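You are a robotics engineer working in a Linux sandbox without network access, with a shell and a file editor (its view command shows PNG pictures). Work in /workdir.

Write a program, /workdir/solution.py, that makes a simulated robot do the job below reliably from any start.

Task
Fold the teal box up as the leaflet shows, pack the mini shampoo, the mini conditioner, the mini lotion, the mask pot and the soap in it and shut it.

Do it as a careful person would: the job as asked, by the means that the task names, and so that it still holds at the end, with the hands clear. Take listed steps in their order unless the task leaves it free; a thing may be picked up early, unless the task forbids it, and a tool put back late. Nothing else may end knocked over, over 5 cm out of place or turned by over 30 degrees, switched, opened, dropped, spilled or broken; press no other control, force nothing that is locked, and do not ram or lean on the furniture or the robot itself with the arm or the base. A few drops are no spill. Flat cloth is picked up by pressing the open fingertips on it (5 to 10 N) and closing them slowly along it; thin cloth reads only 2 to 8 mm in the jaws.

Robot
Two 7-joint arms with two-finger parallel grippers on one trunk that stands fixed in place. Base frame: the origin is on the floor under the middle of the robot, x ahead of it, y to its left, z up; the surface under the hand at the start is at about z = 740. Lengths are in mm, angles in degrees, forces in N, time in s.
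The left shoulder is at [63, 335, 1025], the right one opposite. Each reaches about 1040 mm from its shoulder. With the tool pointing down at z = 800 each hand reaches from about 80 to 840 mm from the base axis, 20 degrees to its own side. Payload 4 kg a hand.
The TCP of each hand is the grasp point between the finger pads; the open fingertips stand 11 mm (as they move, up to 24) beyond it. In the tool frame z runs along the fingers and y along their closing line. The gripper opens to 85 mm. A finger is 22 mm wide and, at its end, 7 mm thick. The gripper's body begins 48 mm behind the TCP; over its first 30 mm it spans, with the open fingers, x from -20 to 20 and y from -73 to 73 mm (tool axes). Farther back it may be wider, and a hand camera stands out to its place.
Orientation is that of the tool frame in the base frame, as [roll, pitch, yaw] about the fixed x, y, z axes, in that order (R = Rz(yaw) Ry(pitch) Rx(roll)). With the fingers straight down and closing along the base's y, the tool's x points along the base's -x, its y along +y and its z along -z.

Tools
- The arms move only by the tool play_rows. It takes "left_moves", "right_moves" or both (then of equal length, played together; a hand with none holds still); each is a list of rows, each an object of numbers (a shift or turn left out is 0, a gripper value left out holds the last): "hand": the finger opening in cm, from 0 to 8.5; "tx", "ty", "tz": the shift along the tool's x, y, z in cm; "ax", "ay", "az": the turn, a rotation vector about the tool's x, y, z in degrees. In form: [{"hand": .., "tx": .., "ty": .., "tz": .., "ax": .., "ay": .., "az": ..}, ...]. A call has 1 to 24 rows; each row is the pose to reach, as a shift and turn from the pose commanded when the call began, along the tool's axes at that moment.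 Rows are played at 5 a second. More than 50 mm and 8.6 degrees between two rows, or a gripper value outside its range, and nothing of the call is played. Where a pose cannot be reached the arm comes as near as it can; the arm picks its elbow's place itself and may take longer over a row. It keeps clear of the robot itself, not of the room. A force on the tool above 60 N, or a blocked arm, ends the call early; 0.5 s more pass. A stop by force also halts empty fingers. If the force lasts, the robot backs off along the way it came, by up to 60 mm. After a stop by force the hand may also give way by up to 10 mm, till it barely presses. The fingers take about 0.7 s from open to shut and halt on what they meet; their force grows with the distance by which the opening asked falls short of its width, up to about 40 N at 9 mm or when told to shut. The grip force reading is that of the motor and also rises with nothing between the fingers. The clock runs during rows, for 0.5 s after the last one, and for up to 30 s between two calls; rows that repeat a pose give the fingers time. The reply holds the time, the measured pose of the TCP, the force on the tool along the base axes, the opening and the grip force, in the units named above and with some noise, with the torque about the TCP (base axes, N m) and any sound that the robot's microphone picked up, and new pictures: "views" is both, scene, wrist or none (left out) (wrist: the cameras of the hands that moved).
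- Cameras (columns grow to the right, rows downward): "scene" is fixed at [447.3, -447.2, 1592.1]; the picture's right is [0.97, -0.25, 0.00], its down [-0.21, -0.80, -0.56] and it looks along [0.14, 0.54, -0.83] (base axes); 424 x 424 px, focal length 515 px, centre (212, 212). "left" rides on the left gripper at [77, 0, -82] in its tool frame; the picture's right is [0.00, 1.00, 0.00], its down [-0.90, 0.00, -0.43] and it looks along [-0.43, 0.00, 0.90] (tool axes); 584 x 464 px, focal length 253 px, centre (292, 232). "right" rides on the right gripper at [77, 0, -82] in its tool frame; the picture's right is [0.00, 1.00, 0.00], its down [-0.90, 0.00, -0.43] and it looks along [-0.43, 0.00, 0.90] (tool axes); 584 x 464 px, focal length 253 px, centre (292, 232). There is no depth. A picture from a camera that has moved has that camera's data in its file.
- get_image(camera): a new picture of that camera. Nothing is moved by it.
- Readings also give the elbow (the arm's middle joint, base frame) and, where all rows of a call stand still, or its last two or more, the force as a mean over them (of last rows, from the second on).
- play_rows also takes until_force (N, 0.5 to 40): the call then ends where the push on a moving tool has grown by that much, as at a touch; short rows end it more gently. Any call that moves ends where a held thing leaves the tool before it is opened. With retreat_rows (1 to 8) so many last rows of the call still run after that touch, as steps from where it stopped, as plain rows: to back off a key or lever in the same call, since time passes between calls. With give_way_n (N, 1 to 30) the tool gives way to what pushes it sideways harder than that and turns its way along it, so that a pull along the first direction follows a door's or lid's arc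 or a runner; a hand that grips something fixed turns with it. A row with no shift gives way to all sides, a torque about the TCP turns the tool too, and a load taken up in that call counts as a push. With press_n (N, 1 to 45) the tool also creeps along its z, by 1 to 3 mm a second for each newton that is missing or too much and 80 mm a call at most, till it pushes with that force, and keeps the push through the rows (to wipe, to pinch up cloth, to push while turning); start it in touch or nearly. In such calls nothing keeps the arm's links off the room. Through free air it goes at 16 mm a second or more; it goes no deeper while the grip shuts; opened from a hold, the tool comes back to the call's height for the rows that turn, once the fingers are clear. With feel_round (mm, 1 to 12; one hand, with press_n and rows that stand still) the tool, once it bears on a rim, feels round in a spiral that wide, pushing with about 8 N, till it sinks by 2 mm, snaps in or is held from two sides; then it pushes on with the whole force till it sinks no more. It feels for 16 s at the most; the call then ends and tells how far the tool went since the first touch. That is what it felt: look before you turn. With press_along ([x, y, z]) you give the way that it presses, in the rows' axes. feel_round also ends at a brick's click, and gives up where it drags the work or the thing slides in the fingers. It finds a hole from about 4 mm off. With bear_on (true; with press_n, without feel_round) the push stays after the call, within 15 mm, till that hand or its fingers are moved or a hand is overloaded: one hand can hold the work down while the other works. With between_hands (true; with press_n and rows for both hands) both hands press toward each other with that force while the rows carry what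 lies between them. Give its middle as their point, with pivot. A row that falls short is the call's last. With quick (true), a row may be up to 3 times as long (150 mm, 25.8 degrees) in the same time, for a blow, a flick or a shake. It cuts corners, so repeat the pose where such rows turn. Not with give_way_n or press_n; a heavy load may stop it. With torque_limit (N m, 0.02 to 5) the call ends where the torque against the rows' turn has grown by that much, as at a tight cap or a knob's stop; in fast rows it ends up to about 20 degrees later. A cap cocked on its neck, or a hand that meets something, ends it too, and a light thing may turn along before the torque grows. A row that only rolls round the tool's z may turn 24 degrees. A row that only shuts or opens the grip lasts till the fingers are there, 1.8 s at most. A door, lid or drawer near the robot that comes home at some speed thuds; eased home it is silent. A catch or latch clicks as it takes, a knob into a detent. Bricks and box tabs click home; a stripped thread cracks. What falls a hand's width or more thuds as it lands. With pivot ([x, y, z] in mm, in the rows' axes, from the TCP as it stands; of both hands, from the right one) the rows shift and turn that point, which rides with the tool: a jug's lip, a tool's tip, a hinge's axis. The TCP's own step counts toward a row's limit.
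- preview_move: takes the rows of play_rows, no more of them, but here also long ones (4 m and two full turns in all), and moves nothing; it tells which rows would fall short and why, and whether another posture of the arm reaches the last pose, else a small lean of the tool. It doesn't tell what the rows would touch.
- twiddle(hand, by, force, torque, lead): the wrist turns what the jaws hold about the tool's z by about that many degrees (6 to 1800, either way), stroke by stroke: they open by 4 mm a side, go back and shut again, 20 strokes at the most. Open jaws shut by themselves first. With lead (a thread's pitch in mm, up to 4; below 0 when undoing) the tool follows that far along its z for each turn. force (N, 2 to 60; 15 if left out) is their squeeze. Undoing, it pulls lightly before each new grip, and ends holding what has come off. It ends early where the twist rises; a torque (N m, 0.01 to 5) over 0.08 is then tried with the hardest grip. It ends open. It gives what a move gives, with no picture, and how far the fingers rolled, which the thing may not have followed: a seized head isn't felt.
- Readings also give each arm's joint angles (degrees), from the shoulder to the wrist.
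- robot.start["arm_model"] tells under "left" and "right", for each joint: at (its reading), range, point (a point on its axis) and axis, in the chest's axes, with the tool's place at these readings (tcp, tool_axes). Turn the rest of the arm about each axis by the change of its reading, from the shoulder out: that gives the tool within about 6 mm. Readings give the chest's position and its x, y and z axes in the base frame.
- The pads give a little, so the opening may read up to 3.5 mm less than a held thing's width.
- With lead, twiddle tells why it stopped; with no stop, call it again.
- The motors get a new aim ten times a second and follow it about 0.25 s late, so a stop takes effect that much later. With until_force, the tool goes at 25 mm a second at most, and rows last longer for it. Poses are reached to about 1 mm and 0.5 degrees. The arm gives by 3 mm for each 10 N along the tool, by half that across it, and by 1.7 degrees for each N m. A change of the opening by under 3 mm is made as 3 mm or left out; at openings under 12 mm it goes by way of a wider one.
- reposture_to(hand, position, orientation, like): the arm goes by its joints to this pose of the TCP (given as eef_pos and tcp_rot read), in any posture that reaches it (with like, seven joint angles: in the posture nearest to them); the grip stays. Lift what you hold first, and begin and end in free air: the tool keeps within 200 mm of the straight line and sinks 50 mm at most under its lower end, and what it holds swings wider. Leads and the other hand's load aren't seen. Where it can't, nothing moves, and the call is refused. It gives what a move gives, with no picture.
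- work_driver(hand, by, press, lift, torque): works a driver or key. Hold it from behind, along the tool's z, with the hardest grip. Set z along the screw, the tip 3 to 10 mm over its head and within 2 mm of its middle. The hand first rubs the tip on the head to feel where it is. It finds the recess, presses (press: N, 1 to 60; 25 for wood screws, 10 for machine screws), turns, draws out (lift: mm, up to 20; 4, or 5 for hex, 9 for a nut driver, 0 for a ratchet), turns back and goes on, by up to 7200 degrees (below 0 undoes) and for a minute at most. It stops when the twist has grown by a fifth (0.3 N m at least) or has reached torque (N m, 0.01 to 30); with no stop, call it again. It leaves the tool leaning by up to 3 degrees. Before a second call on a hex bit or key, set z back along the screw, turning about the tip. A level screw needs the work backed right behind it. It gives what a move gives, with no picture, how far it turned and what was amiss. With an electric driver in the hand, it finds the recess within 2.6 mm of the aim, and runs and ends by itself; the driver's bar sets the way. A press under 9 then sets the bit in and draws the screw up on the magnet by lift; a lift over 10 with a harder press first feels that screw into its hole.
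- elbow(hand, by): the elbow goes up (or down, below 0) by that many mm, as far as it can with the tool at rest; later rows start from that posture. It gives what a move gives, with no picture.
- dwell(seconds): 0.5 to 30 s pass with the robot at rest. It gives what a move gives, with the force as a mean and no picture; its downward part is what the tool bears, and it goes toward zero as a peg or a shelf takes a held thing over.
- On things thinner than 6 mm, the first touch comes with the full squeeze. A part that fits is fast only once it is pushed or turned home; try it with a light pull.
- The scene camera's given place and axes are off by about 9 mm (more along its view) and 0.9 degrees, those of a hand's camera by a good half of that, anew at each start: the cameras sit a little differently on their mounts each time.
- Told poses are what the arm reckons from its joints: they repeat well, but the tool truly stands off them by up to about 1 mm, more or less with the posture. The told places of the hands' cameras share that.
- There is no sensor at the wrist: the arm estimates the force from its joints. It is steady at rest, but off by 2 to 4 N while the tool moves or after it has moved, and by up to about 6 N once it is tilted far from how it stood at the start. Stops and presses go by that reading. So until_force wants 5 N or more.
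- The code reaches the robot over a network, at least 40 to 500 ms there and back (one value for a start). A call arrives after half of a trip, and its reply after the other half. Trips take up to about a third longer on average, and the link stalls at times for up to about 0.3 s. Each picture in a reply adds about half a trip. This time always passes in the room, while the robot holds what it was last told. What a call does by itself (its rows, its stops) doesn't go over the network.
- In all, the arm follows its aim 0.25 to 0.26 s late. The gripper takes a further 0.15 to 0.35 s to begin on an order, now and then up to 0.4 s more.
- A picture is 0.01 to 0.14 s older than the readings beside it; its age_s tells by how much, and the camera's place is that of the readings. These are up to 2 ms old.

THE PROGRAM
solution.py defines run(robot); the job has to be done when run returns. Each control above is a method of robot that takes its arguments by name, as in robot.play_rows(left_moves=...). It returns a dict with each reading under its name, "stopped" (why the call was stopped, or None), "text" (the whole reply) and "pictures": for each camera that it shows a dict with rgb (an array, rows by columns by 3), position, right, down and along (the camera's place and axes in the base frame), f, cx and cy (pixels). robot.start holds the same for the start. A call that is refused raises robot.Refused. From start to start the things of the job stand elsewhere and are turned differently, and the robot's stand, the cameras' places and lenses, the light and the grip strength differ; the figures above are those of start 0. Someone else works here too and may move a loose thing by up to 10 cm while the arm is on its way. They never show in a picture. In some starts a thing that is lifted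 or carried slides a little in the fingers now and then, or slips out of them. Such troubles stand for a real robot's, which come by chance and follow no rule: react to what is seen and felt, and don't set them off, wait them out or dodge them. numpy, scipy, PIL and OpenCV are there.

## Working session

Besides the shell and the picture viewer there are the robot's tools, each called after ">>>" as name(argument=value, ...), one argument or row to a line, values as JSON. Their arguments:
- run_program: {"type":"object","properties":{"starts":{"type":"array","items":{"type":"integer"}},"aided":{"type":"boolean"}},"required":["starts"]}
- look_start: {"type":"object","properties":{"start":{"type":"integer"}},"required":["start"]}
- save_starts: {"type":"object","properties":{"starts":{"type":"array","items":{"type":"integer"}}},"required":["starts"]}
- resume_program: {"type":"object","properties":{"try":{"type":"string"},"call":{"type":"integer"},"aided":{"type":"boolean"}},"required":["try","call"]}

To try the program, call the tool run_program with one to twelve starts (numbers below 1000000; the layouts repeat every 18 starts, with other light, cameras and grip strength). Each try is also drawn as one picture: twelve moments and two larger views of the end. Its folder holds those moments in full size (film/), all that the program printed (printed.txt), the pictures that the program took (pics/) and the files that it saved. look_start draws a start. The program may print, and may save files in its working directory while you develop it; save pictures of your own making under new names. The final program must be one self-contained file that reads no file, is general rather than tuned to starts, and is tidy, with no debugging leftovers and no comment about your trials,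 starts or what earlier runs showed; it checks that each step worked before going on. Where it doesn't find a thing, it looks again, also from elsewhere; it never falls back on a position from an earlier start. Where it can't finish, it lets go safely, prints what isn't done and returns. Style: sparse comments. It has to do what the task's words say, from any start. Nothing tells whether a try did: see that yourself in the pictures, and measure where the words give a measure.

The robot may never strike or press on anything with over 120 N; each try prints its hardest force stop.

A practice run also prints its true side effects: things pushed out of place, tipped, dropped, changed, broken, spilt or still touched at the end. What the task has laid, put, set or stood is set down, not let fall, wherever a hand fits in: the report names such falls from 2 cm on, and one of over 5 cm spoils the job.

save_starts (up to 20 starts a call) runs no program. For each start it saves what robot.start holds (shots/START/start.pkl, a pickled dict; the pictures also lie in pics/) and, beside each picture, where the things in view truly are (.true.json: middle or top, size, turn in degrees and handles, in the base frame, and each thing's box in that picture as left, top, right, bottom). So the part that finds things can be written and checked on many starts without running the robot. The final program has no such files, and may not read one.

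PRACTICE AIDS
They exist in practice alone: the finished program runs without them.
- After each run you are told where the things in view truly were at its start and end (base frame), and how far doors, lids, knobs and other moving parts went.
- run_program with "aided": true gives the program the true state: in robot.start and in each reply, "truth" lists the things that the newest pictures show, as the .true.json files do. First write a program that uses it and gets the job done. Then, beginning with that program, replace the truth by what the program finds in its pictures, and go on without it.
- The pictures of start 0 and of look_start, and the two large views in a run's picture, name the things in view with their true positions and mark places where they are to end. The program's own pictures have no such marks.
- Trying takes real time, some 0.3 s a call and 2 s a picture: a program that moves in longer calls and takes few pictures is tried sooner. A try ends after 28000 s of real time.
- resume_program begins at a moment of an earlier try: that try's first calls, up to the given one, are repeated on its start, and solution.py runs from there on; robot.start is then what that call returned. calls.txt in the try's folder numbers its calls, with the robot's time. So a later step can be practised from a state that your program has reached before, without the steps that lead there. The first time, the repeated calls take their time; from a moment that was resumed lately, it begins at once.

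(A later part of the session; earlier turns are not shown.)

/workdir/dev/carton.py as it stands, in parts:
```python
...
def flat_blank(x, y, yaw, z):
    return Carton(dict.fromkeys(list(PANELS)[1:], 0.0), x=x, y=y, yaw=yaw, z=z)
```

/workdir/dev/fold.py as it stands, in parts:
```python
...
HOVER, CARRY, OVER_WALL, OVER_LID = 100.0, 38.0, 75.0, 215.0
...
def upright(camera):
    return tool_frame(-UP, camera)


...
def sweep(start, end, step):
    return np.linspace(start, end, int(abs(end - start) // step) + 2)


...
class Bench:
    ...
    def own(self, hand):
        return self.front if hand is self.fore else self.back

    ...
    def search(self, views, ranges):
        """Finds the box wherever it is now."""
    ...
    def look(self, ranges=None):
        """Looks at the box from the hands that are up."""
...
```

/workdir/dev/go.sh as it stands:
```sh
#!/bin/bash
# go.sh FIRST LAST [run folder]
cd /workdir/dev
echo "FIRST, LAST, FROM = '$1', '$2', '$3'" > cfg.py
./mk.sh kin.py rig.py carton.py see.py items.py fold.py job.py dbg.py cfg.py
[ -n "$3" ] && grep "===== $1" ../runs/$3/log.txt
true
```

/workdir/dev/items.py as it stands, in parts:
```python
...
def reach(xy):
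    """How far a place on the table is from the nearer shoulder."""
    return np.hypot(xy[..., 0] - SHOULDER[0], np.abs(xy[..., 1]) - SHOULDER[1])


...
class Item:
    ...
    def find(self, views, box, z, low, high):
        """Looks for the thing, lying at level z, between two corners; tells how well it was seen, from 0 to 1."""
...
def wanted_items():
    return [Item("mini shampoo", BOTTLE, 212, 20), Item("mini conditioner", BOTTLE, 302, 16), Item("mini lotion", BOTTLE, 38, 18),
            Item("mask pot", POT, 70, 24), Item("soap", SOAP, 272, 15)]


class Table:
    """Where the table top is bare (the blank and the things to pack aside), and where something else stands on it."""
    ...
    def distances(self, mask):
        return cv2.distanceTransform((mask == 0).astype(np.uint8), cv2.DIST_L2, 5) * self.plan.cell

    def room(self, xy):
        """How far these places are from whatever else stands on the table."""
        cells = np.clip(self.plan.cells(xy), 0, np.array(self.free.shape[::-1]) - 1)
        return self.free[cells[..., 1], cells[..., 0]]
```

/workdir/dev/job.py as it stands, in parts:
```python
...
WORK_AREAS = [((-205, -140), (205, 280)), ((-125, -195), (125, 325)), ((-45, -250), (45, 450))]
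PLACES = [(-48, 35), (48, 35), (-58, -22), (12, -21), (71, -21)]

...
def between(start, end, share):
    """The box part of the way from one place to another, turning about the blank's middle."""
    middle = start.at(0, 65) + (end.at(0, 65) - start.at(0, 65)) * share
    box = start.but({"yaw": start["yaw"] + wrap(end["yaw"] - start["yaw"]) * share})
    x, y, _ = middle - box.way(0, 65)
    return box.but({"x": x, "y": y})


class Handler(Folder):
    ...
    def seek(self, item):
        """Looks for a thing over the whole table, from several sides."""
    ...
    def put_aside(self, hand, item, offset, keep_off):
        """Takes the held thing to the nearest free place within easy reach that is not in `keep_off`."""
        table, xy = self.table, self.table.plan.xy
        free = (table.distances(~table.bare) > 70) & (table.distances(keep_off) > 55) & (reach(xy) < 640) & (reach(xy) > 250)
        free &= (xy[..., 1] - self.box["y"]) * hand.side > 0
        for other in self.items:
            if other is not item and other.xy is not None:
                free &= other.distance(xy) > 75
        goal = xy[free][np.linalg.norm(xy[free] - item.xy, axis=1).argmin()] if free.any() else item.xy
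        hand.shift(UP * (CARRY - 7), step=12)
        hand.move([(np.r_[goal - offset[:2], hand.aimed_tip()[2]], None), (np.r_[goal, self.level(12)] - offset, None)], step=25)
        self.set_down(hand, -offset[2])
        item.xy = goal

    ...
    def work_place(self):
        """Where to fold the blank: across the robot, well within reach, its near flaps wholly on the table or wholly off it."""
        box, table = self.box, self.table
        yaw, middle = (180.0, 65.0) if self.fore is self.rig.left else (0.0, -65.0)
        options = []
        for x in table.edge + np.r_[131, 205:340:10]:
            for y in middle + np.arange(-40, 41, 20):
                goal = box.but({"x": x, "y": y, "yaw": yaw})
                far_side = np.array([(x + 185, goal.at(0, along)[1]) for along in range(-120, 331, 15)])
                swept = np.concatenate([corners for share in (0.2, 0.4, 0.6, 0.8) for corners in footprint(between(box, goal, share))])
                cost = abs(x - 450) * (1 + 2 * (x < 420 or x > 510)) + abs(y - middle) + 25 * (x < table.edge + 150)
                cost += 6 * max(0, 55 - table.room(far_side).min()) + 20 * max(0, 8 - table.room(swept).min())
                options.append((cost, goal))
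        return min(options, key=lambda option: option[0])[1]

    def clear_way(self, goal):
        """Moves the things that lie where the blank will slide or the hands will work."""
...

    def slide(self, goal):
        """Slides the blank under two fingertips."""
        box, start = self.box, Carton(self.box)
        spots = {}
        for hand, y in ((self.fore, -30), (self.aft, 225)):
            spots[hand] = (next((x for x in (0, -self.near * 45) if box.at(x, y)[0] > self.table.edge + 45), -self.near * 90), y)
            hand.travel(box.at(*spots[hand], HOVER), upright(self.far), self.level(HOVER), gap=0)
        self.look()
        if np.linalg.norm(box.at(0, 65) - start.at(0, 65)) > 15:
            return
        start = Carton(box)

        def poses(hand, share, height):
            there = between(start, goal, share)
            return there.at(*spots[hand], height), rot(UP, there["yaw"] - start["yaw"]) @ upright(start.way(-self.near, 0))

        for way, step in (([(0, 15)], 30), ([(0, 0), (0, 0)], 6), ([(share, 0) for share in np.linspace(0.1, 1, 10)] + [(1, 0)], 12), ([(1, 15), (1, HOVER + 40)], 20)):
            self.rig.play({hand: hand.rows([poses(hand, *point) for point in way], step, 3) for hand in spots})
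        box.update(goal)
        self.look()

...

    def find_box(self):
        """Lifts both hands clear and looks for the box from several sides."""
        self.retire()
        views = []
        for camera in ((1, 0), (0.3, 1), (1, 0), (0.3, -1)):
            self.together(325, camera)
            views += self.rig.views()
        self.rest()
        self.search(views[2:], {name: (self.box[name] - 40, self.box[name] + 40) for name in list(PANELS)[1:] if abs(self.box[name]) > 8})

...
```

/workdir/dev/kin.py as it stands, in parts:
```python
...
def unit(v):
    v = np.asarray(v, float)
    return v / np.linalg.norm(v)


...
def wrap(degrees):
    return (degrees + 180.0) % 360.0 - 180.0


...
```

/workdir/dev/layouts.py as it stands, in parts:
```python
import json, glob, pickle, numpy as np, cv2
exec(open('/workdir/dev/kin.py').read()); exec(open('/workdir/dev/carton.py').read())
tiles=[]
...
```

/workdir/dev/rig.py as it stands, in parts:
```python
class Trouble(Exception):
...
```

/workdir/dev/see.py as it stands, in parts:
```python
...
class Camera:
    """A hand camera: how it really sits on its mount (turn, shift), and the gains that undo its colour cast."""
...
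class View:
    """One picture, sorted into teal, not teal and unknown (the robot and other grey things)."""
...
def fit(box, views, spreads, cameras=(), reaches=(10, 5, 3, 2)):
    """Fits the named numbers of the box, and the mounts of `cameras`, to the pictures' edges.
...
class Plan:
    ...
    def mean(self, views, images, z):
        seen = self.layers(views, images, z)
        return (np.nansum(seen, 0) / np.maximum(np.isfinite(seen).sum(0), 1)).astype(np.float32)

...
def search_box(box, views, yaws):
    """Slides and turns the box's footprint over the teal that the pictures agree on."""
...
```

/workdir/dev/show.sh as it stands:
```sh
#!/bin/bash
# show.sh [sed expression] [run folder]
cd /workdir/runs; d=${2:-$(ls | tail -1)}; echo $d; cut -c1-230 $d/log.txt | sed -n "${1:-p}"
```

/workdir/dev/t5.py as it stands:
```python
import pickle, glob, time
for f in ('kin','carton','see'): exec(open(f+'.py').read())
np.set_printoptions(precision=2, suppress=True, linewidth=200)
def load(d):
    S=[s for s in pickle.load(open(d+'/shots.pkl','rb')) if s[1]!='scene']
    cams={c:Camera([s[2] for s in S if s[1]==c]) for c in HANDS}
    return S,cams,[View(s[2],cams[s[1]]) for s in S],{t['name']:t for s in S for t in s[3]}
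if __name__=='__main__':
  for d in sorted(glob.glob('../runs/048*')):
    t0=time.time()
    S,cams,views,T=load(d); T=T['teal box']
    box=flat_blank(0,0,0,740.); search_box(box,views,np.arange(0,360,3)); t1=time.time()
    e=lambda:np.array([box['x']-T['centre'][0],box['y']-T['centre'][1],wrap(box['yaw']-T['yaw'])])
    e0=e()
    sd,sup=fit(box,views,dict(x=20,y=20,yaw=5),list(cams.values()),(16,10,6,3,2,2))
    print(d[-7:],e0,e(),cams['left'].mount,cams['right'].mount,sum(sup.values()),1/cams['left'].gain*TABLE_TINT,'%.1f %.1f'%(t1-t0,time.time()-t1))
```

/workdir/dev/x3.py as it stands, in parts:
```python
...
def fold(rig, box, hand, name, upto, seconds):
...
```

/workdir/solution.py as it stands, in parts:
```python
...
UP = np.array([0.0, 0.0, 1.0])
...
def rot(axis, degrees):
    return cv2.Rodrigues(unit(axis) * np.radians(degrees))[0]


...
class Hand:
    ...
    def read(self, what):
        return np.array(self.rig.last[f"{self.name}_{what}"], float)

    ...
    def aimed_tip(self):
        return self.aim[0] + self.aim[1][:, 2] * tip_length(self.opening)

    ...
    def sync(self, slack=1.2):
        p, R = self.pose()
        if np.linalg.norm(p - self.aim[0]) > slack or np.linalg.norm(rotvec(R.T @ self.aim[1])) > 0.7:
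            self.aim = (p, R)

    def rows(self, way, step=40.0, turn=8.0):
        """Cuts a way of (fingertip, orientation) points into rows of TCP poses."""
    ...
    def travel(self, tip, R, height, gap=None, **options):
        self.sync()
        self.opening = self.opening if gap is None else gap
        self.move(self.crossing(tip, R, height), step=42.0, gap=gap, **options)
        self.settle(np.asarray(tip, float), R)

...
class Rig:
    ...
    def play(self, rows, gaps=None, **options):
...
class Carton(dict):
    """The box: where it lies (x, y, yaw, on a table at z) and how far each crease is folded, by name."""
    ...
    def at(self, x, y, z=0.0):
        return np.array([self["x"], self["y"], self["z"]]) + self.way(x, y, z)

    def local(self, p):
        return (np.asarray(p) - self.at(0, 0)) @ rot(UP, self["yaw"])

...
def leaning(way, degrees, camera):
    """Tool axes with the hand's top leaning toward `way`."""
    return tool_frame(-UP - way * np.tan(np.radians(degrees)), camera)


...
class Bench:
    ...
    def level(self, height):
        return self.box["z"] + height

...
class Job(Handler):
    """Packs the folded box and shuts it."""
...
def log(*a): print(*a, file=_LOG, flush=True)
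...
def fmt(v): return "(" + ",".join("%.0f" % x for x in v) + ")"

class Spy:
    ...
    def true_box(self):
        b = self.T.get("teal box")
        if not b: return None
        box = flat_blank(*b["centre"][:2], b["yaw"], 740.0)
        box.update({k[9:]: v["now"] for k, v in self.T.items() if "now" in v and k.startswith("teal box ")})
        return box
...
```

```bash
cd /workdir/dev; cat > x10.py <<'EOF'

def experiment(self):
    spy = self.rig.robot
    sign = 1
    for gap, z, step, tilt in ((0, 2, 12, 0), (0, 0, 3, 0), (0, 0, 30, 0), (0, -5, 12, 0), (0, -5, 3, 0), (0, -9, 12, 0), (60, 0, 12, 0), (60, -5, 12, 0), (0, -2, 12, 25), (0, -2, 12, -25)):
        self.box.update(spy.true_box()); box = Carton(self.box)
        spots = {self.fore: (0, -10), self.aft: (0, 215)}
        way = box.way(sign, 0); sign = -sign
        R = leaning(way, tilt, self.far)
        if gap != self.fore.opening or len(spy.shown) < 30:
            for hand in spots:
                hand.sync()
                hand.travel(box.at(*spots[hand], 30), R, self.level(30), gap=gap)
        lift = 11 * abs(np.sin(np.radians(tilt)))
        self.rig.play({h: h.rows([(box.at(*spots[h], 12 + lift), R), (None, None)], 20) for h in spots})
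        f0 = {h: h.read("force") for h in spots}
        self.rig.play({h: h.rows([(box.at(*spots[h], z + lift), R), (None, None), (None, None)], 6) for h in spots})
        f1 = {h: h.read("force") for h in spots}
        self.rig.play({h: h.rows([(h.aimed_tip() + way * 60, R), (None, None)], step) for h in spots})
        f2 = {h: h.read("force") for h in spots}
        self.rig.play({h: h.rows([(h.aimed_tip() + UP * 30, R)], 10) for h in spots})
        after = spy.true_box()
        log("RESULT", gap, z, step, tilt, "moved", fmt(box.local(after.at(0, 100)) - [0, 100, 0]), "%.1f" % (after["yaw"] - box["yaw"]), *[fmt(rot(UP, box["yaw"]).T @ (f[h] - f0[h])) for f in (f1, f2) for h in spots])
Job.make_room = experiment
EOF
./go.sh make_room make_room 055_start11; cat x10.py >> ../solution.py
```

```text
===== make_room after call 26
```

>>> resume_program(
  try="055_start11",
  call=26,
  aided=true,
)

```text
start 11: the program ran to its end; ended at 123 s after 64 calls; force stops 0; side effects: none; picture: runs/056_start11/film.png
truly, at the start (base frame, mm): teal box middle [548.0, 80.0, 741.0], turned 54.0 degrees; mini shampoo middle [696.0, 312.0, 750.0], turned -26.0 degrees; teal box inside top [547.0, 81.0, 743.0], turned 54.0 degrees; mini conditioner middle [757.0, 440.0, 750.0], turned -31.0 degrees; mini lotion middle [409.0, -190.0, 750.0], turned -81.0 degrees; mask pot middle [493.0, 453.0, 751.0], turned -177.0 degrees; soap middle [592.0, -184.0, 750.0], turned 112.0 degrees; teal box left front ear middle [546.0, -95.0, 741.0], turned to -0.0 degrees (shut 90.0, open 0.0); teal box left side middle [464.0, -34.0, 741.0], turned to 0.0 degrees (shut 90.0, open 0.0); teal box front wall middle [631.0, 19.0, 741.0], turned to -0.0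 degrees (shut 90.0, open 0.0); teal box wall top middle [654.0, 2.0, 741.0], turned to -0.0 degrees (shut 90.0, open 0.0); teal box inner wall middle [677.0, -15.0, 741.0], turned to -0.0 degrees (shut 90.0, open 0.0); teal box left back ear middle [382.0, 26.0, 741.0], turned to 0.0 degrees (shut 90.0, open 0.0); teal box back wall middle [466.0, 141.0, 741.0], turned to -0.0 degrees (shut 90.0, open 0.0); teal box right lid wing middle [463.0, 306.0, 741.0], turned to 0.0 degrees (shut 90.0, open 0.0); teal box right back ear middle [551.0, 255.0, 741.0], turned to 0.0 degrees (shut 90.0, open 0.0)
truly, at the end (base frame, mm): teal box middle [545.0, 66.0, 742.0], turned 53.0 degrees; mini shampoo middle [696.0, 312.0, 750.0], turned -26.0 degrees; teal box inside top [543.0, 67.0, 743.0], turned 53.0 degrees; mini conditioner middle [757.0, 440.0, 750.0], turned -31.0 degrees; mini lotion middle [409.0, -190.0, 750.0], turned -81.0 degrees; soap middle [592.0, -184.0, 750.0], turned 112.0 degrees; teal box lid middle [385.0, 185.0, 741.0], turned to 0.0 degrees (shut 90.0, open 0.0); teal box lid flap middle [311.0, 240.0, 742.0], turned to 0.6 degrees (shut 90.0, open 0.0); teal box front wall middle [627.0, 5.0, 742.0], turned to -0.0 degrees (shut 90.0, open 0.0); teal box back wall middle [463.0, 127.0, 742.0], turned to -0.0 degrees (shut 90.0, open 0.0); teal box right lid wing middle [461.0, 292.0, 742.0], turned to 0.7 degrees (shut 90.0, open 0.0); teal box wall top middle [650.0, -13.0, 741.0], turned to 0.0 degrees (shut 90.0, open 0.0); teal box left lid wing middle [304.0, 81.0, 742.0], turned to 0.9 degrees (shut 90.0, open 0.0); teal box left side middle [460.0, -48.0, 742.0], turned to 0.5 degrees (shut 90.0, open 0.0); teal box right side middle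 [629.0, 180.0, 742.0], turned to 0.4 degrees (shut 90.0, open 0.0); teal box inner wall middle [672.0, -30.0, 742.0], turned to 0.0 degrees (shut 90.0, open 0.0)
truly, parts that move: teal box left front ear turns from 90 (shut) to 0 (open) degrees: -0 at the start, -0 to -0 on the way, -0 at the end; teal box left side turns from 90 (shut) to 0 (open) degrees: 0 at the start, 0 to 0.5 on the way, 0.5 at the end; teal box front wall turns from 90 (shut) to 0 (open) degrees: -0 at the start, -0 to -0 on the way, -0 at the end; teal box wall top turns from 90 (shut) to 0 (open) degrees: -0 at the start, -0 to -0 on the way, 0 at the end; teal box inner wall turns from 90 (shut) to 0 (open) degrees: -0 at the start, -0 to -0 on the way, 0 at the end; teal box left back ear turns from 90 (shut) to 0 (open) degrees: 0 at the start, 0 to 0 on the way, 0 at the end; teal box back wall turns from 90 (shut) to 0 (open) degrees: -0 at the start, -0.1 to -0 on the way, -0 at the end; teal box right lid wing turns from 90 (shut) to 0 (open) degrees: 0 at the start, 0 to 0.7 on the way, 0.7 at the end
```

```bash
cd /workdir/dev; ./show.sh p | grep -E "RESULT|FAIL|Error|STOP"; ./show.sh p 055_start10 | sed -n 18,75p
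```

```text
RESULT 0 2 12 0 moved (36,-0,0) -2.0 (2,-0,3) (-1,1,5) (-2,1,4) (-4,-0,4)
RESULT 0 0 3 0 moved (-48,-1,0) 2.0 (-1,1,4) (-0,1,7) (3,1,5) (3,1,7)
RESULT 0 0 30 0 moved (37,-1,0) -1.0 (-1,1,6) (0,-1,8) (-3,-1,5) (-4,-2,8)
RESULT 0 -5 12 0 moved (-49,-3,0) 1.0 (-4,1,13) (-1,4,21) (5,0,12) (7,-1,17)
RESULT 0 -5 3 0 moved (53,-2,0) -2.0 (-6,1,14) (1,3,20) (-6,-0,12) (-9,0,19)
RESULT 0 -9 12 0 moved (-51,-1,0) 2.0 (-7,1,17) (-1,3,27) (6,0,15) (11,-0,25)
RESULT 60 0 12 0 moved (42,-1,0) -1.0 (-1,0,6) (0,0,9) (-3,-1,6) (-3,0,8)
75 t109 attempt>experiment:1669 L(-41,214,3)F(1,3,10)g51 R(-40,-10,4)g60 STOP:stopped in row 5 (right hand): the held thing left the tool; the comma x=542 y=60
RESULT 60 -5 12 0 moved (-41,-2,0) 1.0 (-3,3,12) (-1,3,18) (1,-1,3) (1,3,9)
RESULT 0 -2 12 25 moved (9,0,0) -1.0 (-1,1,0) (-1,1,15) (-0,-0,-1) (-6,1,14)
===== FAILED 87   File "solution.py", line 1663, in experiment
   26 FIND mask pot 0.68 at(336,432,0) err(-2,0,0)
   26 FIND soap 0.94 at(287,-273,126) err(1,-1,0)
   box (371,102,171) edge 179.0 goal (384,65,180)
===== make_room after call 26
27 t61 rest>travel:201 L(-28,-246,220) 
28 t64 approach>travel:201 R(-165,366,100)g70 
   29 FIND mini lotion 1.10 at(467,-277,126) err(0,1,2)
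30 t66 pick>travel:201 R(-162,365,99)g54 
31 t67 clear_way>pick:1247 R(-162,365,34)g54 
32 t69 pick>touch:212 R(-162,365,6)g54 
33 t71 clear_way>pick:1249 R(-163,365,4)g34 
34 t73 clear_way>put_aside:1276 R(-162,365,35)g34 lotion(468,-278,781,1)
35 t74 clear_way>put_aside:1277 R(-185,401,15)g34 lotion(484,-317,762,1)
36 t76 set_down>touch:212 R(-186,401,4)g34 STOP:stopped in row 2 (right hand): the force on the tool changed by as muc lotion(485,-317,750,1)
37 t78 put_aside>set_down:1264 R(-186,401,5)g43 
38 t80 put_aside>set_down:1265 R(-185,401,100)g43 
39 t81 rest>travel:201 L(-28,-246,220) 
40 t82 approach>travel:201 R(-185,400,100)g70 
   41 FIND mini lotion 1.12 at(484,-316,126) err(-1,1,1)
42 t85 pick>travel:201 R(-185,400,99)g54 
43 t86 clear_way>pick:1247 R(-185,400,34)g54 
44 t88 pick>touch:212 R(-185,400,7)g54 
45 t90 clear_way>pick:1249 R(-185,400,4)g34 
46 t92 clear_way>put_aside:1276 R(-185,400,35)g34 lotion(485,-317,782,2)
47 t93 clear_way>put_aside:1277 R(-185,400,16)g34 lotion(485,-317,762,2)
48 t95 set_down>touch:212 R(-185,400,4)g34 STOP:stopped in row 2 (right hand): the force on the tool changed by as muc lotion(485,-317,751,2)
49 t97 put_aside>set_down:1264 R(-186,400,5)g43 
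50 t99 put_aside>set_down:1265 R(-185,401,100)g43 
51 t100 rest>travel:201 L(-28,-246,220) 
52 t102 approach>travel:201 R(-185,401,100)g70 
   53 FIND mini lotion 1.11 at(485,-316,126) err(0,1,0)
54 t104 pick>travel:201 R(-186,400,100)g54 
55 t106 clear_way>pick:1247 R(-186,401,33)g54 
56 t108 pick>touch:212 R(-186,400,7)g54 
57 t110 clear_way>pick:1249 R(-186,400,5)g34 
58 t112 clear_way>put_aside:1276 R(-186,400,35)g34 lotion(486,-317,782,2)
59 t113 clear_way>put_aside:1277 R(-185,400,16)g34 lotion(484,-317,762,2)
60 t115 set_down>touch:212 R(-185,401,4)g34 STOP:stopped in row 2 (right hand): the force on the tool changed by as muc lotion(484,-317,750,2)
61 t116 put_aside>set_down:1264 R(-185,401,6)g43 
62 t119 put_aside>set_down:1265 R(-184,400,100)g43 
63 t120 rest>travel:201 L(-28,-246,220) 
64 t121 approach>travel:201 R(-185,399,100)g70 
   65 FIND mini lotion 1.12 at(484,-316,126) err(0,1,0)
66 t124 pick>travel:201 R(-184,399,100)g54 
67 t125 clear_way>pick:1247 R(-185,399,33)g54 
68 t127 pick>touch:212 R(-185,400,7)g54 
69 t130 clear_way>pick:1249 R(-185,400,4)g34 
70 t131 clear_way>put_aside:1276 R(-185,399,35)g34 lotion(485,-317,782,3)
71 t132 clear_way>put_aside:1277 R(-185,400,16)g34 lotion(485,-317,763,3)
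72 t134 set_down>touch:212 R(-185,400,4)g34 STOP:stopped in row 2 (right hand): the force on the tool changed by as muc lotion(485,-317,751,3)
73 t136 put_aside>set_down:1264 R(-185,400,5)g43 
74 t138 put_aside>set_down:1265 R(-184,399,100)g43 
75 t139 rest>travel:201 L(-28,-246,220) 
76 t141 approach>travel:201 R(-185,400,100)g70 
   77 FIND mini lotion 1.12 at(485,-316,126) err(0,1,0)
78 t142 pick>travel:201 R(-185,399,100)g54 
79 t144 clear_way>pick:1247 R(-186,400,34)g54 
80 t146 pick>touch:212 R(-186,400,7)g54 
```

```bash
cd /workdir/dev; cat t7.py; cat r.py; ls ../runs/055_start10/pics | head -40; ls -d ../runs/048*; ./show.sh p | tail -8
```

```text
exec(open('t5.py').read().split("if __name__")[0]); exec(open('items.py').read())
mos=[]
for d in sorted(glob.glob('../runs/048*')):
    S,cams,views,T=load(d); b=T['teal box']
    box=flat_blank(*b['centre'][:2],b['yaw'],740.); fit(box,views,dict(x=20,y=20,yaw=5),list(cams.values()),(16,10,6,3,2,2))
    out=d[-7:]; t0=time.time()
    its=wanted_items()
    for it in its:
        t=T[it.name]; c=np.array(t['centre']); ty=t['yaw']+(90 if it.cap else 0)
        err=lambda s:' %.2f(%.0f,%.0f,%.0f)'%(s,*(it.xy-c[:2]),(it.yaw-ty+it.period/2)%it.period-it.period/2) if it.xy is not None else ' %.2f none'%s
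        out+=' |'+err(it.find(views,box,740,(150,-700),(950,700)))
        cand=[(np.linalg.norm(v.pose()[0]-c),k) for k,v in enumerate(views) if (abs(v.project(c)-[292,140])<[240,110]).all()]
        if cand: out+=err(it.find([views[min(cand)[1]]],box,740,c[:2]-130,c[:2]+130))
    print(out,'%.1f'%(time.time()-t0))
    tb=Table(views,box,its); plan=tb.plan
    im=np.clip(plan.mean(views,[v.rgb for v in views],740)*190,0,255).astype(np.uint8); im[tb.taken,0]=255; im[~tb.taken&~tb.bare,2]=160
    im=im[::-1,::-1].copy(); cv2.putText(im,'%d'%tb.edge,(0,280),0,.6,(255,255,0))
    mos.append(im)
mos.append(mos[0]*0)
cv2.imwrite('/workdir/pics/v.png',np.vstack([np.hstack(mos[:4]),np.hstack(mos[4:])])[...,::-1])


def run(robot):
    import pickle
    rig = Rig(robot)
    shots = []
    def take(tag):
        for c in HANDS:
            r = robot.get_image(camera=c)
            shots.append((tag, c, r["pictures"][c], r.get("truth"), rig.last[c + "_eef_pos"], rig.last[c + "_tcp_rot"], rig.last[c + "_joint angles"]))
    rig.play({h: h.rows([(np.r_[min(h.tip()[0], 470), h.tip()[1], 1075], None)]) for h in rig.hands})
    for h in (rig.right, rig.left):
        R = tool_frame(-UP, [-0.9, -0.45 * h.side, 0]); p = np.array([470, h.side * 240, 1090.])
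        rig.last = rig.robot.reposture_to(hand=h.name, position=list(p), orientation=list(Rotation.from_matrix(R).as_euler("xyz", degrees=True)), like=[-18, 23, -41, 90, 17, 75, 130])
        h.aim = h.pose(); log(h.name, h.read("joint angles"), rig.last["time"])
    take(0)
    for k, cam in enumerate(([0.3, -1], [1, 0.3], [0, 1])):
        rig.play({h: h.rows([(None, tool_frame(-UP, [cam[0], cam[1] * h.side, 0])), (None, None)], turn=22) for h in rig.hands})
        log([h.read("joint angles") for h in rig.hands], rig.last["time"])
        take(k + 1)
    for k, cam in enumerate(([0, 1], [0.3, -1])):
        via = [([1, 0], 930)] * k + [(cam, 930)]
        rig.play({h: h.rows([(np.array([470, h.side * 240, z]), tool_frame(-UP, [c[0], c[1] * h.side, 0])) for c, z in via] + [(None, None)], turn=8) for h in rig.hands})
        log([h.read("joint angles") for h in rig.hands], rig.last["time"])
        take(k + 4)
    r = robot.get_image(camera="scene"); shots.append((9, "scene", r["pictures"]["scene"], r.get("truth"), 0, 0, 0))
    pickle.dump(shots, open("shots.pkl", "wb"))
000_left.json
000_left.png
000_right.json
000_right.png
000_scene.json
000_scene.png
005_left.json
005_left.png
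006_right.json
006_right.png
008_left.json
008_left.png
009_right.json
009_right.png
012_left.json
012_left.png
013_right.json
013_right.png
016_left.json
016_left.png
017_right.json
017_right.png
019_left.json
019_left.png
020_right.json
020_right.png
023_left.json
023_left.png
024_right.json
024_right.png
026_left.json
026_left.png
027_right.json
027_right.png
036_right.json
036_right.png
051_right.json
051_right.png
066_right.json
066_right.png
../runs/048_start0
../runs/048_start11
../runs/048_start12
../runs/048_start14
../runs/048_start16
../runs/048_start17
../runs/048_start3
  File "solution.py", line 202, in travel
    self.settle(np.asarray(tip, float), R)
    ~~~~~~~~~~~^^^^^^^^^^^^^^^^^^^^^^^^^^^
  File "solution.py", line 166, in settle
    raise Trouble(f"the {self.name} hand cannot reach {np.round(tip)}")
<run_path>.Trouble: the right hand cannot reach [553.  60. 770.]

END x=545 y=66 yaw=53 z=740
```

```bash
cd /workdir/dev; cat > off.py <<'EOF'
import json,glob,sys,time,pickle,os
for f in "kin.py rig.py carton.py see.py items.py fold.py job.py".split(): exec(open('/workdir/dev/'+f).read())
np.set_printoptions(precision=0, suppress=True, linewidth=200)
def pic(path):
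    j=json.load(open(path[:-3]+'json')); j['rgb']=cv2.imread(path)[...,::-1].copy(); return j
def survey(d):
    files=[f for f in sorted(glob.glob(d+'/pics/*.png')) if '000_' not in f and 'scene' not in f][:14]
    P={h:[pic(f) for f in files if h in os.path.basename(f)] for h in ('left','right')}
    cams={h:Camera(P[h]) for h in P}
    views=[View(p,cams[h]) for h in P for p in P[h]]
    box=flat_blank(0,0,0,740.); search_box(box,views,np.arange(0,360,3))
    fit(box,views,dict(x=20,y=20,yaw=5),list(cams.values()),(16,10,6,3,2,2))
    its=wanted_items(); sc=[it.find(views,box,740,(150,-700),(900,700)) for it in its]
    return views,box,its,sc
if __name__=='__main__':
    mos=[]
    for d in sys.argv[1:]:
        views,box,its,sc=survey(d); tb=Table(views,box,its); plan=tb.plan
        print(d,[round(box[k]) for k in ('x','y','yaw')],np.array(sc)*100,tb.edge)
        im=np.clip(plan.mean(views,[v.rgb for v in views],740)*190,0,255).astype(np.uint8); im[tb.taken,0]=255; im[~tb.taken&~tb.bare,2]=160
        im=im[::-1,::-1].copy(); cv2.putText(im,'%s %d'%(d.split('start')[-1],tb.edge),(0,280),0,.6,(255,255,0)); mos.append(im)
    while len(mos)%min(4,len(mos)): mos.append(mos[0]*0)
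    n=min(4,len(mos)); cv2.imwrite('/workdir/pics/v.png',np.vstack([np.hstack(mos[k:k+n]) for k in range(0,len(mos),n)])[...,::-1])
EOF
cat ../runs/055_start10/pics/005_left.json | head -c 600; echo; python3 off.py ../runs/055_start*
```

```text
{"position": [401.8, 255.2, 1170.8], "right": [-0.4515, 0.8922, 0.0004], "down": [0.8065, 0.408, 0.4279], "along": [0.3817, 0.1936, -0.9038], "f": 253.2, "cx": 292.0, "cy": 232.0, "age_s": 0.12}
../runs/055_start10 [371, 102, 171] [102. 105.  95.  68.  94.] 179.0
../runs/055_start11 [548, 81, 54] [107.  98.  90.  77.  99.] 327.0
../runs/055_start14 [646, 68, 167] [ 98. 109. 111.  78. 108.] 379.0
../runs/055_start5 [477, -3, 203] [ 87. 102. 111.  93.  95.] 231.0
```

View /workdir/pics/v.png

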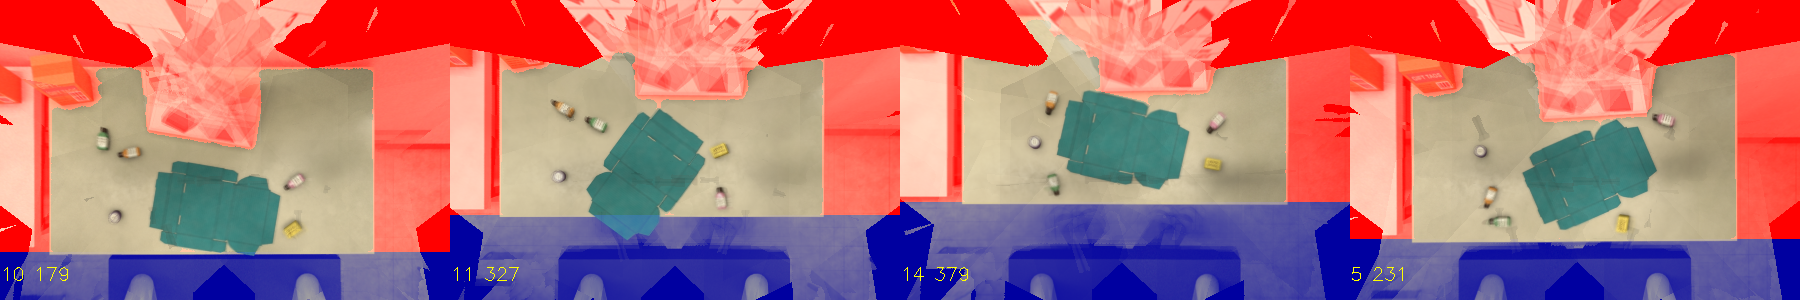

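```bash
cd /workdir/dev; python3 - <<'EOF'
s=open('job.py').read()
a=s.index("    def slide(self, goal):"); b=s.index("    def find_box(self):")
s=s[:a]+'''    def finger_spots(self, goal):
        """Two places on the blank, far apart, that stay on the table and within reach while it slides."""
        stages = [between(self.box, goal, share) for share in (0, 0.5, 1)]

        def cost(hand, spot):
            xy = np.array([stage.at(*spot)[:2] for stage in stages])
            return 20 * np.maximum(0, [self.table.edge + 30 - xy[:, 0].min(), reach(xy).max() - 670, 260 - reach(xy).min(),
                                       -40 - (xy[:, 1] * hand.side).min(), 50 - self.table.room(xy).min()]).sum()

        pairs = [[(s * x, y) for x, y in half for s in (1, -1)] for half in SLIDE_SPOTS]
        pairs = [(cost(self.fore, a) + cost(self.aft, b) - np.hypot(a[0] - b[0], a[1] - b[1]), a, b) for a in pairs[0] for b in pairs[1]]
        return dict(zip((self.fore, self.aft), min(pairs)[1:]))

    def slide(self, goal):
        """Slides the blank under two fingertips."""
        box, start = self.box, Carton(self.box)
        spots = self.finger_spots(goal)
        for hand, spot in spots.items():
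            hand.travel(box.at(*spot, HOVER), upright(self.own(hand) * -1 + self.far), self.level(HOVER), gap=0)
        self.look()
        if np.linalg.norm(box.at(0, 65) - start.at(0, 65)) > 15:
            return
        start = Carton(box)

        def pose(hand, share, height):
            there = between(start, goal, share)
            lag = SLIDE_LAG * min(1, 10 * share) * unit(goal.at(*spots[hand]) - start.at(*spots[hand]))
            return there.at(*spots[hand], height) + lag, rot(UP, there["yaw"] - start["yaw"]) @ turns[hand]

        turns = {hand: hand.aim[1] for hand in spots}
        length = max(np.linalg.norm(goal.at(*spot) - start.at(*spot)) for spot in spots.values())
        self.rig.play({hand: hand.rows([pose(hand, 0, 15)], 30) for hand in spots})
        way = [(0, height) for height in (8, 2, -2, -6, -6)] + [(share, -6) for share in sweep(0, 1, 7 / (length + 7))[1:]]
        way += [(1, height) for height in (-6, -6, 0, 15, 50, 85, 120, 150, 150)]
        self.rig.play({hand: [hand.rows([pose(hand, *point)], 999, 999)[0] for point in way] for hand in spots})
        box.update(between(start, goal, 0.9))
        self.search(self.rig.views(), {})

    def make_room(self):
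        for item in self.items:
            if item.xy is None:
                self.seek(item)
        for attempt in range(8):
            goal = self.work_place()
            self.clear_way(goal)
            off = np.abs([self.box["x"] - goal["x"], self.box["y"] - goal["y"], wrap(self.box["yaw"] - goal["yaw"])])
            if (off < np.array([6, 22, 2.5]) * (1 + 0.5 * (attempt > 3))).all():
                return
            self.slide(goal)
        raise Trouble("the blank does not slide to where it can be folded")

'''+s[b:]
s=s.replace("PLACES = [","SLIDE_SPOTS = [[(0, -158), (85, -158), (142, -103), (60, -102), (142, 0), (0, -30)], [(0, 292), (75, 290), (132, 215), (60, 225), (142, 103), (0, 170)]]\nSLIDE_LAG = 6.0\nPLACES = [")
s=s.replace("(table.distances(keep_off) > 55) & (reach(xy) < 640) & (reach(xy) > 250)","(table.distances(keep_off) > item.length / 2 + 28) & (reach(xy) < 640) & (reach(xy) > 300)")
s=s.replace("np.r_[131, 205:340:10]","np.r_[129, 205:340:10]")
open('job.py','w').write(s)
EOF
./go.sh survey shut
```

```text
(no output)
```

```bash
cd /workdir/dev; sed -i 's/upright(self.own(hand) \* -1 + self.far)/upright(self.far)/' job.py; ./go.sh survey shut
```

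```text
(no output)
```

>>> run_program(
  starts=[11,14,10,5],
  aided=true,
)

```text
start 11: the program ran to its end; ended at 928 s after 565 calls; force stops 0; side effects: none; picture: runs/057_start11/film.png
truly, at the start (base frame, mm): teal box middle [548.0, 80.0, 741.0], turned 54.0 degrees; mini shampoo middle [696.0, 312.0, 750.0], turned -26.0 degrees; teal box inside top [547.0, 81.0, 743.0], turned 54.0 degrees; mini conditioner middle [757.0, 440.0, 750.0], turned -31.0 degrees; mini lotion middle [409.0, -190.0, 750.0], turned -81.0 degrees; mask pot middle [493.0, 453.0, 751.0], turned -177.0 degrees; soap middle [592.0, -184.0, 750.0], turned 112.0 degrees; teal box left front ear middle [546.0, -95.0, 741.0], turned to -0.0 degrees (shut 90.0, open 0.0); teal box left side middle [464.0, -34.0, 741.0], turned to 0.0 degrees (shut 90.0, open 0.0); teal box front wall middle [631.0, 19.0, 741.0], turned to -0.0 degrees (shut 90.0, open 0.0); teal box wall top middle [654.0, 2.0, 741.0], turned to -0.0 degrees (shut 90.0, open 0.0); teal box inner wall middle [677.0, -15.0, 741.0], turned to -0.0 degrees (shut 90.0, open 0.0); teal box left back ear middle [382.0, 26.0, 741.0], turned to 0.0 degrees (shut 90.0, open 0.0); teal box back wall middle [466.0, 141.0, 741.0], turned to -0.0 degrees (shut 90.0, open 0.0); teal box right lid wing middle [463.0, 306.0, 741.0], turned to 0.0 degrees (shut 90.0, open 0.0); teal box right back ear middle [551.0, 255.0, 741.0], turned to 0.0 degrees (shut 90.0, open 0.0)
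truly, at the end (base frame, mm): teal box middle [439.0, -87.0, 741.0], turned -1.0 degrees; teal box wall top middle [438.0, -160.0, 792.0], turned to 91.1 degrees (shut 90.0, open 0.0); teal box lid flap middle [438.0, -151.0, 786.0], turned to 91.0 degrees (shut 90.0, open 0.0); teal box front wall middle [437.0, -163.0, 767.0], turned to 89.4 degrees (shut 90.0, open 0.0); teal box inner wall middle [438.0, -156.0, 767.0], turned to 88.1 degrees (shut 90.0, open 0.0); teal box lid middle [440.0, -79.0, 800.0], turned to 87.1 degrees (shut 90.0, open 0.0); teal box right lid wing middle [552.0, -87.0, 781.0], turned to 88.2 degrees (shut 90.0, open 0.0); teal box left lid wing middle [327.0, -81.0, 781.0], turned to 89.8 degrees (shut 90.0, open 0.0); teal box right side middle [556.0, -90.0, 767.0], turned to 89.6 degrees (shut 90.0, open 0.0); teal box left side middle [323.0, -84.0, 767.0], turned to 89.6 degrees (shut 90.0, open 0.0); teal box back wall middle [441.0, -9.0, 767.0], turned to 87.0 degrees (shut 90.0, open 0.0)
truly, parts that move: teal box left front ear turns from 90 (shut) to 0 (open) degrees: -0 at the start, -77.8 to 157.3 on the way, 89.6 at the end; teal box left side turns from 90 (shut) to 0 (open) degrees: 0 at the start, -0.2 to 160.8 on the way, 89.6 at the end; teal box front wall turns from 90 (shut) to 0 (open) degrees: -0 at the start, -0.2 to 90.5 on the way, 89.4 at the end; teal box wall top turns from 90 (shut) to 0 (open) degrees: -0 at the start, -0.2 to 91.3 on the way, 91.1 at the end; teal box inner wall turns from 90 (shut) to 0 (open) degrees: -0 at the start, -0 to 138.2 on the way, 88.1 at the end; teal box left back ear turns from 90 (shut) to 0 (open) degrees: 0 at the start, -77.8 to 153.5 on the way, 89.4 at the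 end; teal box back wall turns from 90 (shut) to 0 (open) degrees: -0 at the start, -0.3 to 90.5 on the way, 87 at the end; teal box right lid wing turns from 90 (shut) to 0 (open) degrees: 0 at the start, 0 to 156.3 on the way, 88.2 at the end

start 14: the program ran to its end; ended at 726 s after 385 calls; force stops 0; side effects: gift pack lid is still touched; picture: runs/057_start14/film.png
truly, at the start (base frame, mm): teal box middle [645.0, 68.0, 741.0], turned 167.0 degrees; mini shampoo middle [459.0, 281.0, 750.0], turned 106.0 degrees; teal box inside top [645.0, 67.0, 743.0], turned 167.0 degrees; mini conditioner middle [774.0, 294.0, 750.0], turned 74.0 degrees; mini lotion middle [695.0, -360.0, 750.0], turned 49.0 degrees; mask pot middle [620.0, 355.0, 751.0], turned 5.0 degrees; soap middle [540.0, -349.0, 750.0], turned 80.0 degrees; teal box lid flap middle [582.0, -217.0, 741.0], turned to 0.0 degrees (shut 90.0, open 0.0); teal box right lid wing middle [473.0, -101.0, 741.0], turned to 0.0 degrees (shut 90.0, open 0.0); teal box lid middle [602.0, -126.0, 741.0], turned to 0.0 degrees (shut 90.0, open 0.0); teal box right front ear middle [529.0, 199.0, 741.0], turned to -0.0 degrees (shut 90.0, open 0.0); teal box right back ear middle [484.0, 0.0, 741.0], turned to 0.0 degrees (shut 90.0, open 0.0); teal box back wall middle [623.0, -32.0, 741.0], turned to -0.0 degrees (shut 90.0, open 0.0); teal box right side middle [506.0, 99.0, 741.0], turned to 0.0 degrees (shut 90.0, open 0.0); teal box left lid wing middle [729.0, -158.0, 741.0], turned to 0.0 degrees (shut 90.0, open 0.0); teal box wall top middle [674.0, 196.0, 741.0], turned to -0.0 degrees (shut 90.0, open 0.0)
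truly, at the end (base frame, mm): teal box middle [496.0, 47.0, 742.0], turned -177.0 degrees; mini conditioner middle [774.0, 294.0, 750.0], turned 74.0 degrees; mini lotion middle [695.0, -360.0, 750.0], turned 49.0 degrees; mask pot middle [620.0, 355.0, 751.0], turned 5.0 degrees; soap middle [603.0, -410.0, 750.0], turned 78.0 degrees; teal box lid middle [505.0, -152.0, 741.0], turned to 0.2 degrees (shut 90.0, open 0.0); teal box back wall middle [501.0, -55.0, 741.0], turned to -0.1 degrees (shut 90.0, open 0.0); teal box right back ear middle [412.0, -32.0, 767.0], turned to 84.7 degrees (shut 90.0, open 0.0); teal box left back ear middle [587.0, -24.0, 767.0], turned to 85.1 degrees (shut 90.0, open 0.0); teal box lid flap middle [509.0, -244.0, 741.0], turned to 0.1 degrees (shut 90.0, open 0.0); teal box right lid wing middle [374.0, -161.0, 744.0], turned to 8.5 degrees (shut 90.0, open 0.0); teal box left lid wing middle [637.0, -149.0, 742.0], turned to 0.4 degrees (shut 90.0, open 0.0); teal box left side middle [613.0, 52.0, 767.0], turned to 90.5 degrees (shut 90.0, open 0.0); teal box inner wall middle [493.0, 117.0, 767.0], turned to 88.4 degrees (shut 90.0, open 0.0); teal box wall top middle [493.0, 121.0, 792.0], turned to 90.8 degrees (shut 90.0, open 0.0); leaflet middle [922.0, -116.0, 873.0], turned -89.0 degrees
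truly, parts that move: teal box lid flap turns from 90 (shut) to 0 (open) degrees: 0 at the start, 0 to 0.1 on the way, 0.1 at the end; teal box right lid wing turns from 90 (shut) to 0 (open) degrees: 0 at the start, -0.8 to 8.5 on the way, 8.5 at the end; teal box lid turns from 90 (shut) to 0 (open) degrees: 0 at the start, -0.1 to 0.2 on the way, 0.2 at the end; teal box right front ear turns from 90 (shut) to 0 (open) degrees: -0 at the start, -77.7 to 155 on the way, 89.6 at the end; teal box right back ear turns from 90 (shut) to 0 (open) degrees: 0 at the start, -77.6 to 161.7 on the way, 84.7 at the end; teal box back wall turns from 90 (shut) to 0 (open) degrees: -0 at the start, -1.1 to 0.2 on the way, -0.1 at the end; teal box right side turns from 90 (shut) to 0 (open) degrees: 0 at the start, -0.5 to 160.7 on the way, 90.5 at the end; teal box left lid wing turns from 90 (shut) to 0 (open) degrees: 0 at the start, 0 to 0.4 on the way, 0.4 at the end

start 10: the program ran to its end; ended at 599 s after 312 calls; force stops 0; side effects: gift pack lid is still touched; picture: runs/057_start10/film.png
truly, at the start (base frame, mm): teal box middle [371.0, 102.0, 741.0], turned 171.0 degrees; mini shampoo middle [636.0, 476.0, 750.0], turned -95.0 degrees; teal box inside top [371.0, 100.0, 743.0], turned 171.0 degrees; mini conditioner middle [581.0, 378.0, 750.0], turned 10.0 degrees; mini lotion middle [467.0, -278.0, 750.0], turned 34.0 degrees; mask pot middle [338.0, 432.0, 751.0], turned -65.0 degrees; soap middle [286.0, -272.0, 750.0], turned 126.0 degrees; teal box left back ear middle [494.0, -22.0, 741.0], turned to 0.0 degrees (shut 90.0, open 0.0); teal box left lid wing middle [467.0, -120.0, 741.0], turned to 0.0 degrees (shut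 90.0, open 0.0); teal box back wall middle [354.0, 1.0, 741.0], turned to -0.0 degrees (shut 90.0, open 0.0); teal box left side middle [511.0, 78.0, 741.0], turned to 0.0 degrees (shut 90.0, open 0.0); teal box lid middle [338.0, -95.0, 741.0], turned to 0.0 degrees (shut 90.0, open 0.0); teal box inner wall middle [397.0, 259.0, 741.0], turned to -0.0 degrees (shut 90.0, open 0.0); teal box wall top middle [392.0, 231.0, 741.0], turned to -0.0 degrees (shut 90.0, open 0.0); teal box left front ear middle [528.0, 179.0, 741.0], turned to -0.0 degrees (shut 90.0, open 0.0); teal box lid flap middle [323.0, -186.0, 741.0], turned to 0.0 degrees (shut 90.0, open 0.0)
truly, at the end (base frame, mm): teal box middle [380.0, 54.0, 742.0], turned -179.0 degrees; mini shampoo middle [636.0, 476.0, 750.0], turned -95.0 degrees; teal box inside top [380.0, 52.0, 743.0], turned -179.0 degrees; mini conditioner middle [581.0, 378.0, 750.0], turned 10.0 degrees; mask pot middle [338.0, 432.0, 751.0], turned -65.0 degrees; soap middle [344.0, -444.0, 750.0], turned 126.0 degrees; teal box lid middle [384.0, -145.0, 741.0], turned to 0.2 degrees (shut 90.0, open 0.0); teal box back wall middle [382.0, -48.0, 741.0], turned to -0.1 degrees (shut 90.0, open 0.0); teal box left back ear middle [469.0, -20.0, 767.0], turned to 84.7 degrees (shut 90.0, open 0.0); teal box right back ear middle [293.0, -21.0, 767.0], turned to 88.6 degrees (shut 90.0, open 0.0); teal box lid flap middle [385.0, -238.0, 742.0], turned to 0.2 degrees (shut 90.0, open 0.0); teal box right lid wing middle [254.0, -151.0, 750.0], turned to 25.7 degrees (shut 90.0, open 0.0); teal box left lid wing middle [515.0, -146.0, 742.0], turned to 0.4 degrees (shut 90.0, open 0.0); teal box right side middle [263.0,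 52.0, 767.0], turned to 90.1 degrees (shut 90.0, open 0.0); teal box left side middle [496.0, 56.0, 767.0], turned to 90.2 degrees (shut 90.0, open 0.0); teal box inner wall middle [379.0, 124.0, 767.0], turned to 87.4 degrees (shut 90.0, open 0.0)
truly, parts that move: teal box left back ear turns from 90 (shut) to 0 (open) degrees: 0 at the start, -70.8 to 155.2 on the way, 84.7 at the end; teal box left lid wing turns from 90 (shut) to 0 (open) degrees: 0 at the start, 0 to 0.4 on the way, 0.4 at the end; teal box back wall turns from 90 (shut) to 0 (open) degrees: -0 at the start, -1.2 to 0.2 on the way, -0.1 at the end; teal box left side turns from 90 (shut) to 0 (open) degrees: 0 at the start, 0 to 158.6 on the way, 90.2 at the end; teal box lid turns from 90 (shut) to 0 (open) degrees: 0 at the start, -0.2 to 0.2 on the way, 0.2 at the end; teal box inner wall turns from 90 (shut) to 0 (open) degrees: -0 at the start, -0 to 137.3 on the way, 87.4 at the end; teal box wall top turns from 90 (shut) to 0 (open) degrees: -0 at the start, -0.1 to 93.5 on the way, 92.1 at the end; teal box left front ear turns from 90 (shut) to 0 (open) degrees: -0 at the start, -70.8 to 158.3 on the way, 89.6 at the end

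start 5: the program ran to its end; ended at 387 s after 245 calls; force stops 0; side effects: gift pack is still touched; picture: runs/057_start5/film.png
truly, at the start (base frame, mm): teal box middle [477.0, -3.0, 741.0], turned -157.0 degrees; mini shampoo middle [318.0, 300.0, 750.0], turned 1.0 degrees; teal box inside top [478.0, -5.0, 743.0], turned -157.0 degrees; mini conditioner middle [411.0, 337.0, 750.0], turned 69.0 degrees; mini lotion middle [709.0, -354.0, 750.0], turned -16.0 degrees; mask pot middle [587.0, 371.0, 751.0], turned -88.0 degrees; soap middle [308.0, -194.0, 750.0], turned 171.0 degrees; teal box lid middle [555.0, -186.0, 741.0], turned to 0.0 degrees (shut 90.0, open 0.0); teal box back wall middle [517.0, -97.0, 741.0], turned to -0.0 degrees (shut 90.0, open 0.0); teal box right lid wing middle [435.0, -241.0, 741.0], turned to 0.0 degrees (shut 90.0, open 0.0); teal box lid flap middle [591.0, -272.0, 741.0], turned to 0.0 degrees (shut 90.0, open 0.0); teal box right back ear middle [386.0, -152.0, 741.0], turned to 0.0 degrees (shut 90.0, open 0.0); teal box left lid wing middle [677.0, -138.0, 741.0], turned to 0.0 degrees (shut 90.0, open 0.0); teal box left front ear middle [567.0, 147.0, 741.0], turned to -0.0 degrees (shut 90.0, open 0.0); teal box left back ear middle [647.0, -41.0, 741.0], turned to 0.0 degrees (shut 90.0, open 0.0); teal box inner wall middle [414.0, 144.0, 741.0], turned to -0.0 degrees (shut 90.0, open 0.0)
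truly, at the end (base frame, mm): teal box middle [447.0, 54.0, 741.0], turned -180.0 degrees; teal box inside top [447.0, 52.0, 743.0], turned -180.0 degrees; mini conditioner middle [446.0, 387.0, 750.0], turned 68.0 degrees; mini lotion middle [709.0, -354.0, 750.0], turned -16.0 degrees; soap middle [354.0, -411.0, 750.0], turned 171.0 degrees; teal box back wall middle [448.0, -48.0, 741.0], turned to 0.1 degrees (shut 90.0, open 0.0); teal box right side middle [333.0, 53.0, 767.0], turned to 94.2 degrees (shut 90.0, open 0.0); teal box front wall middle [447.0, 156.0, 742.0], turned to 0.0 degrees (shut 90.0, open 0.0); teal box left side middle [567.0, 55.0, 767.0], turned to 83.3 degrees (shut 90.0, open 0.0); teal box wall top middle [446.0, 185.0, 742.0], turned to -0.1 degrees (shut 90.0, open 0.0); teal box left back ear middle [574.0, -46.0, 766.0], turned to -12.3 degrees (shut 90.0, open 0.0); teal box left front ear middle [572.0, 157.0, 766.0], turned to -12.3 degrees (shut 90.0, open 0.0); teal box right back ear middle [314.0, -42.0, 768.0], turned to -42.2 degrees (shut 90.0, open 0.0); teal box right front ear middle [312.0, 148.0, 768.0], turned to -42.2 degrees (shut 90.0, open 0.0); teal box inner wall middle [446.0, 213.0, 742.0], turned to 0.0 degrees (shut 90.0, open 0.0); teal box lid middle [449.0, -145.0, 742.0], turned to -0.1 degrees (shut 90.0, open 0.0)
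truly, parts that move: teal box lid turns from 90 (shut) to 0 (open) degrees: 0 at the start, -0.1 to 0 on the way, -0.1 at the end; teal box back wall turns from 90 (shut) to 0 (open) degrees: -0 at the start, -0 to 0.2 on the way, 0.1 at the end; teal box right lid wing turns from 90 (shut) to 0 (open) degrees: 0 at the start, 0 to 0.1 on the way, 0.1 at the end; teal box lid flap turns from 90 (shut) to 0 (open) degrees: 0 at the start, 0 to 0 on the way, 0 at the end; teal box right back ear turns from 90 (shut) to 0 (open) degrees: 0 at the start, -77.4 to 0.2 on the way, -42.2 at the end; teal box left lid wing turns from 90 (shut) to 0 (open) degrees: 0 at the start, 0 to 0.1 on the way, 0.1 at the end; teal box left front ear turns from 90 (shut) to 0 (open) degrees: -0 at the start, -29.8 to -0 on the way, -12.3 at the end; teal box left back ear turns from 90 (shut) to 0 (open) degrees: 0 at the start, -29.7 to 0.1 on the way, -12.3 at the end
```

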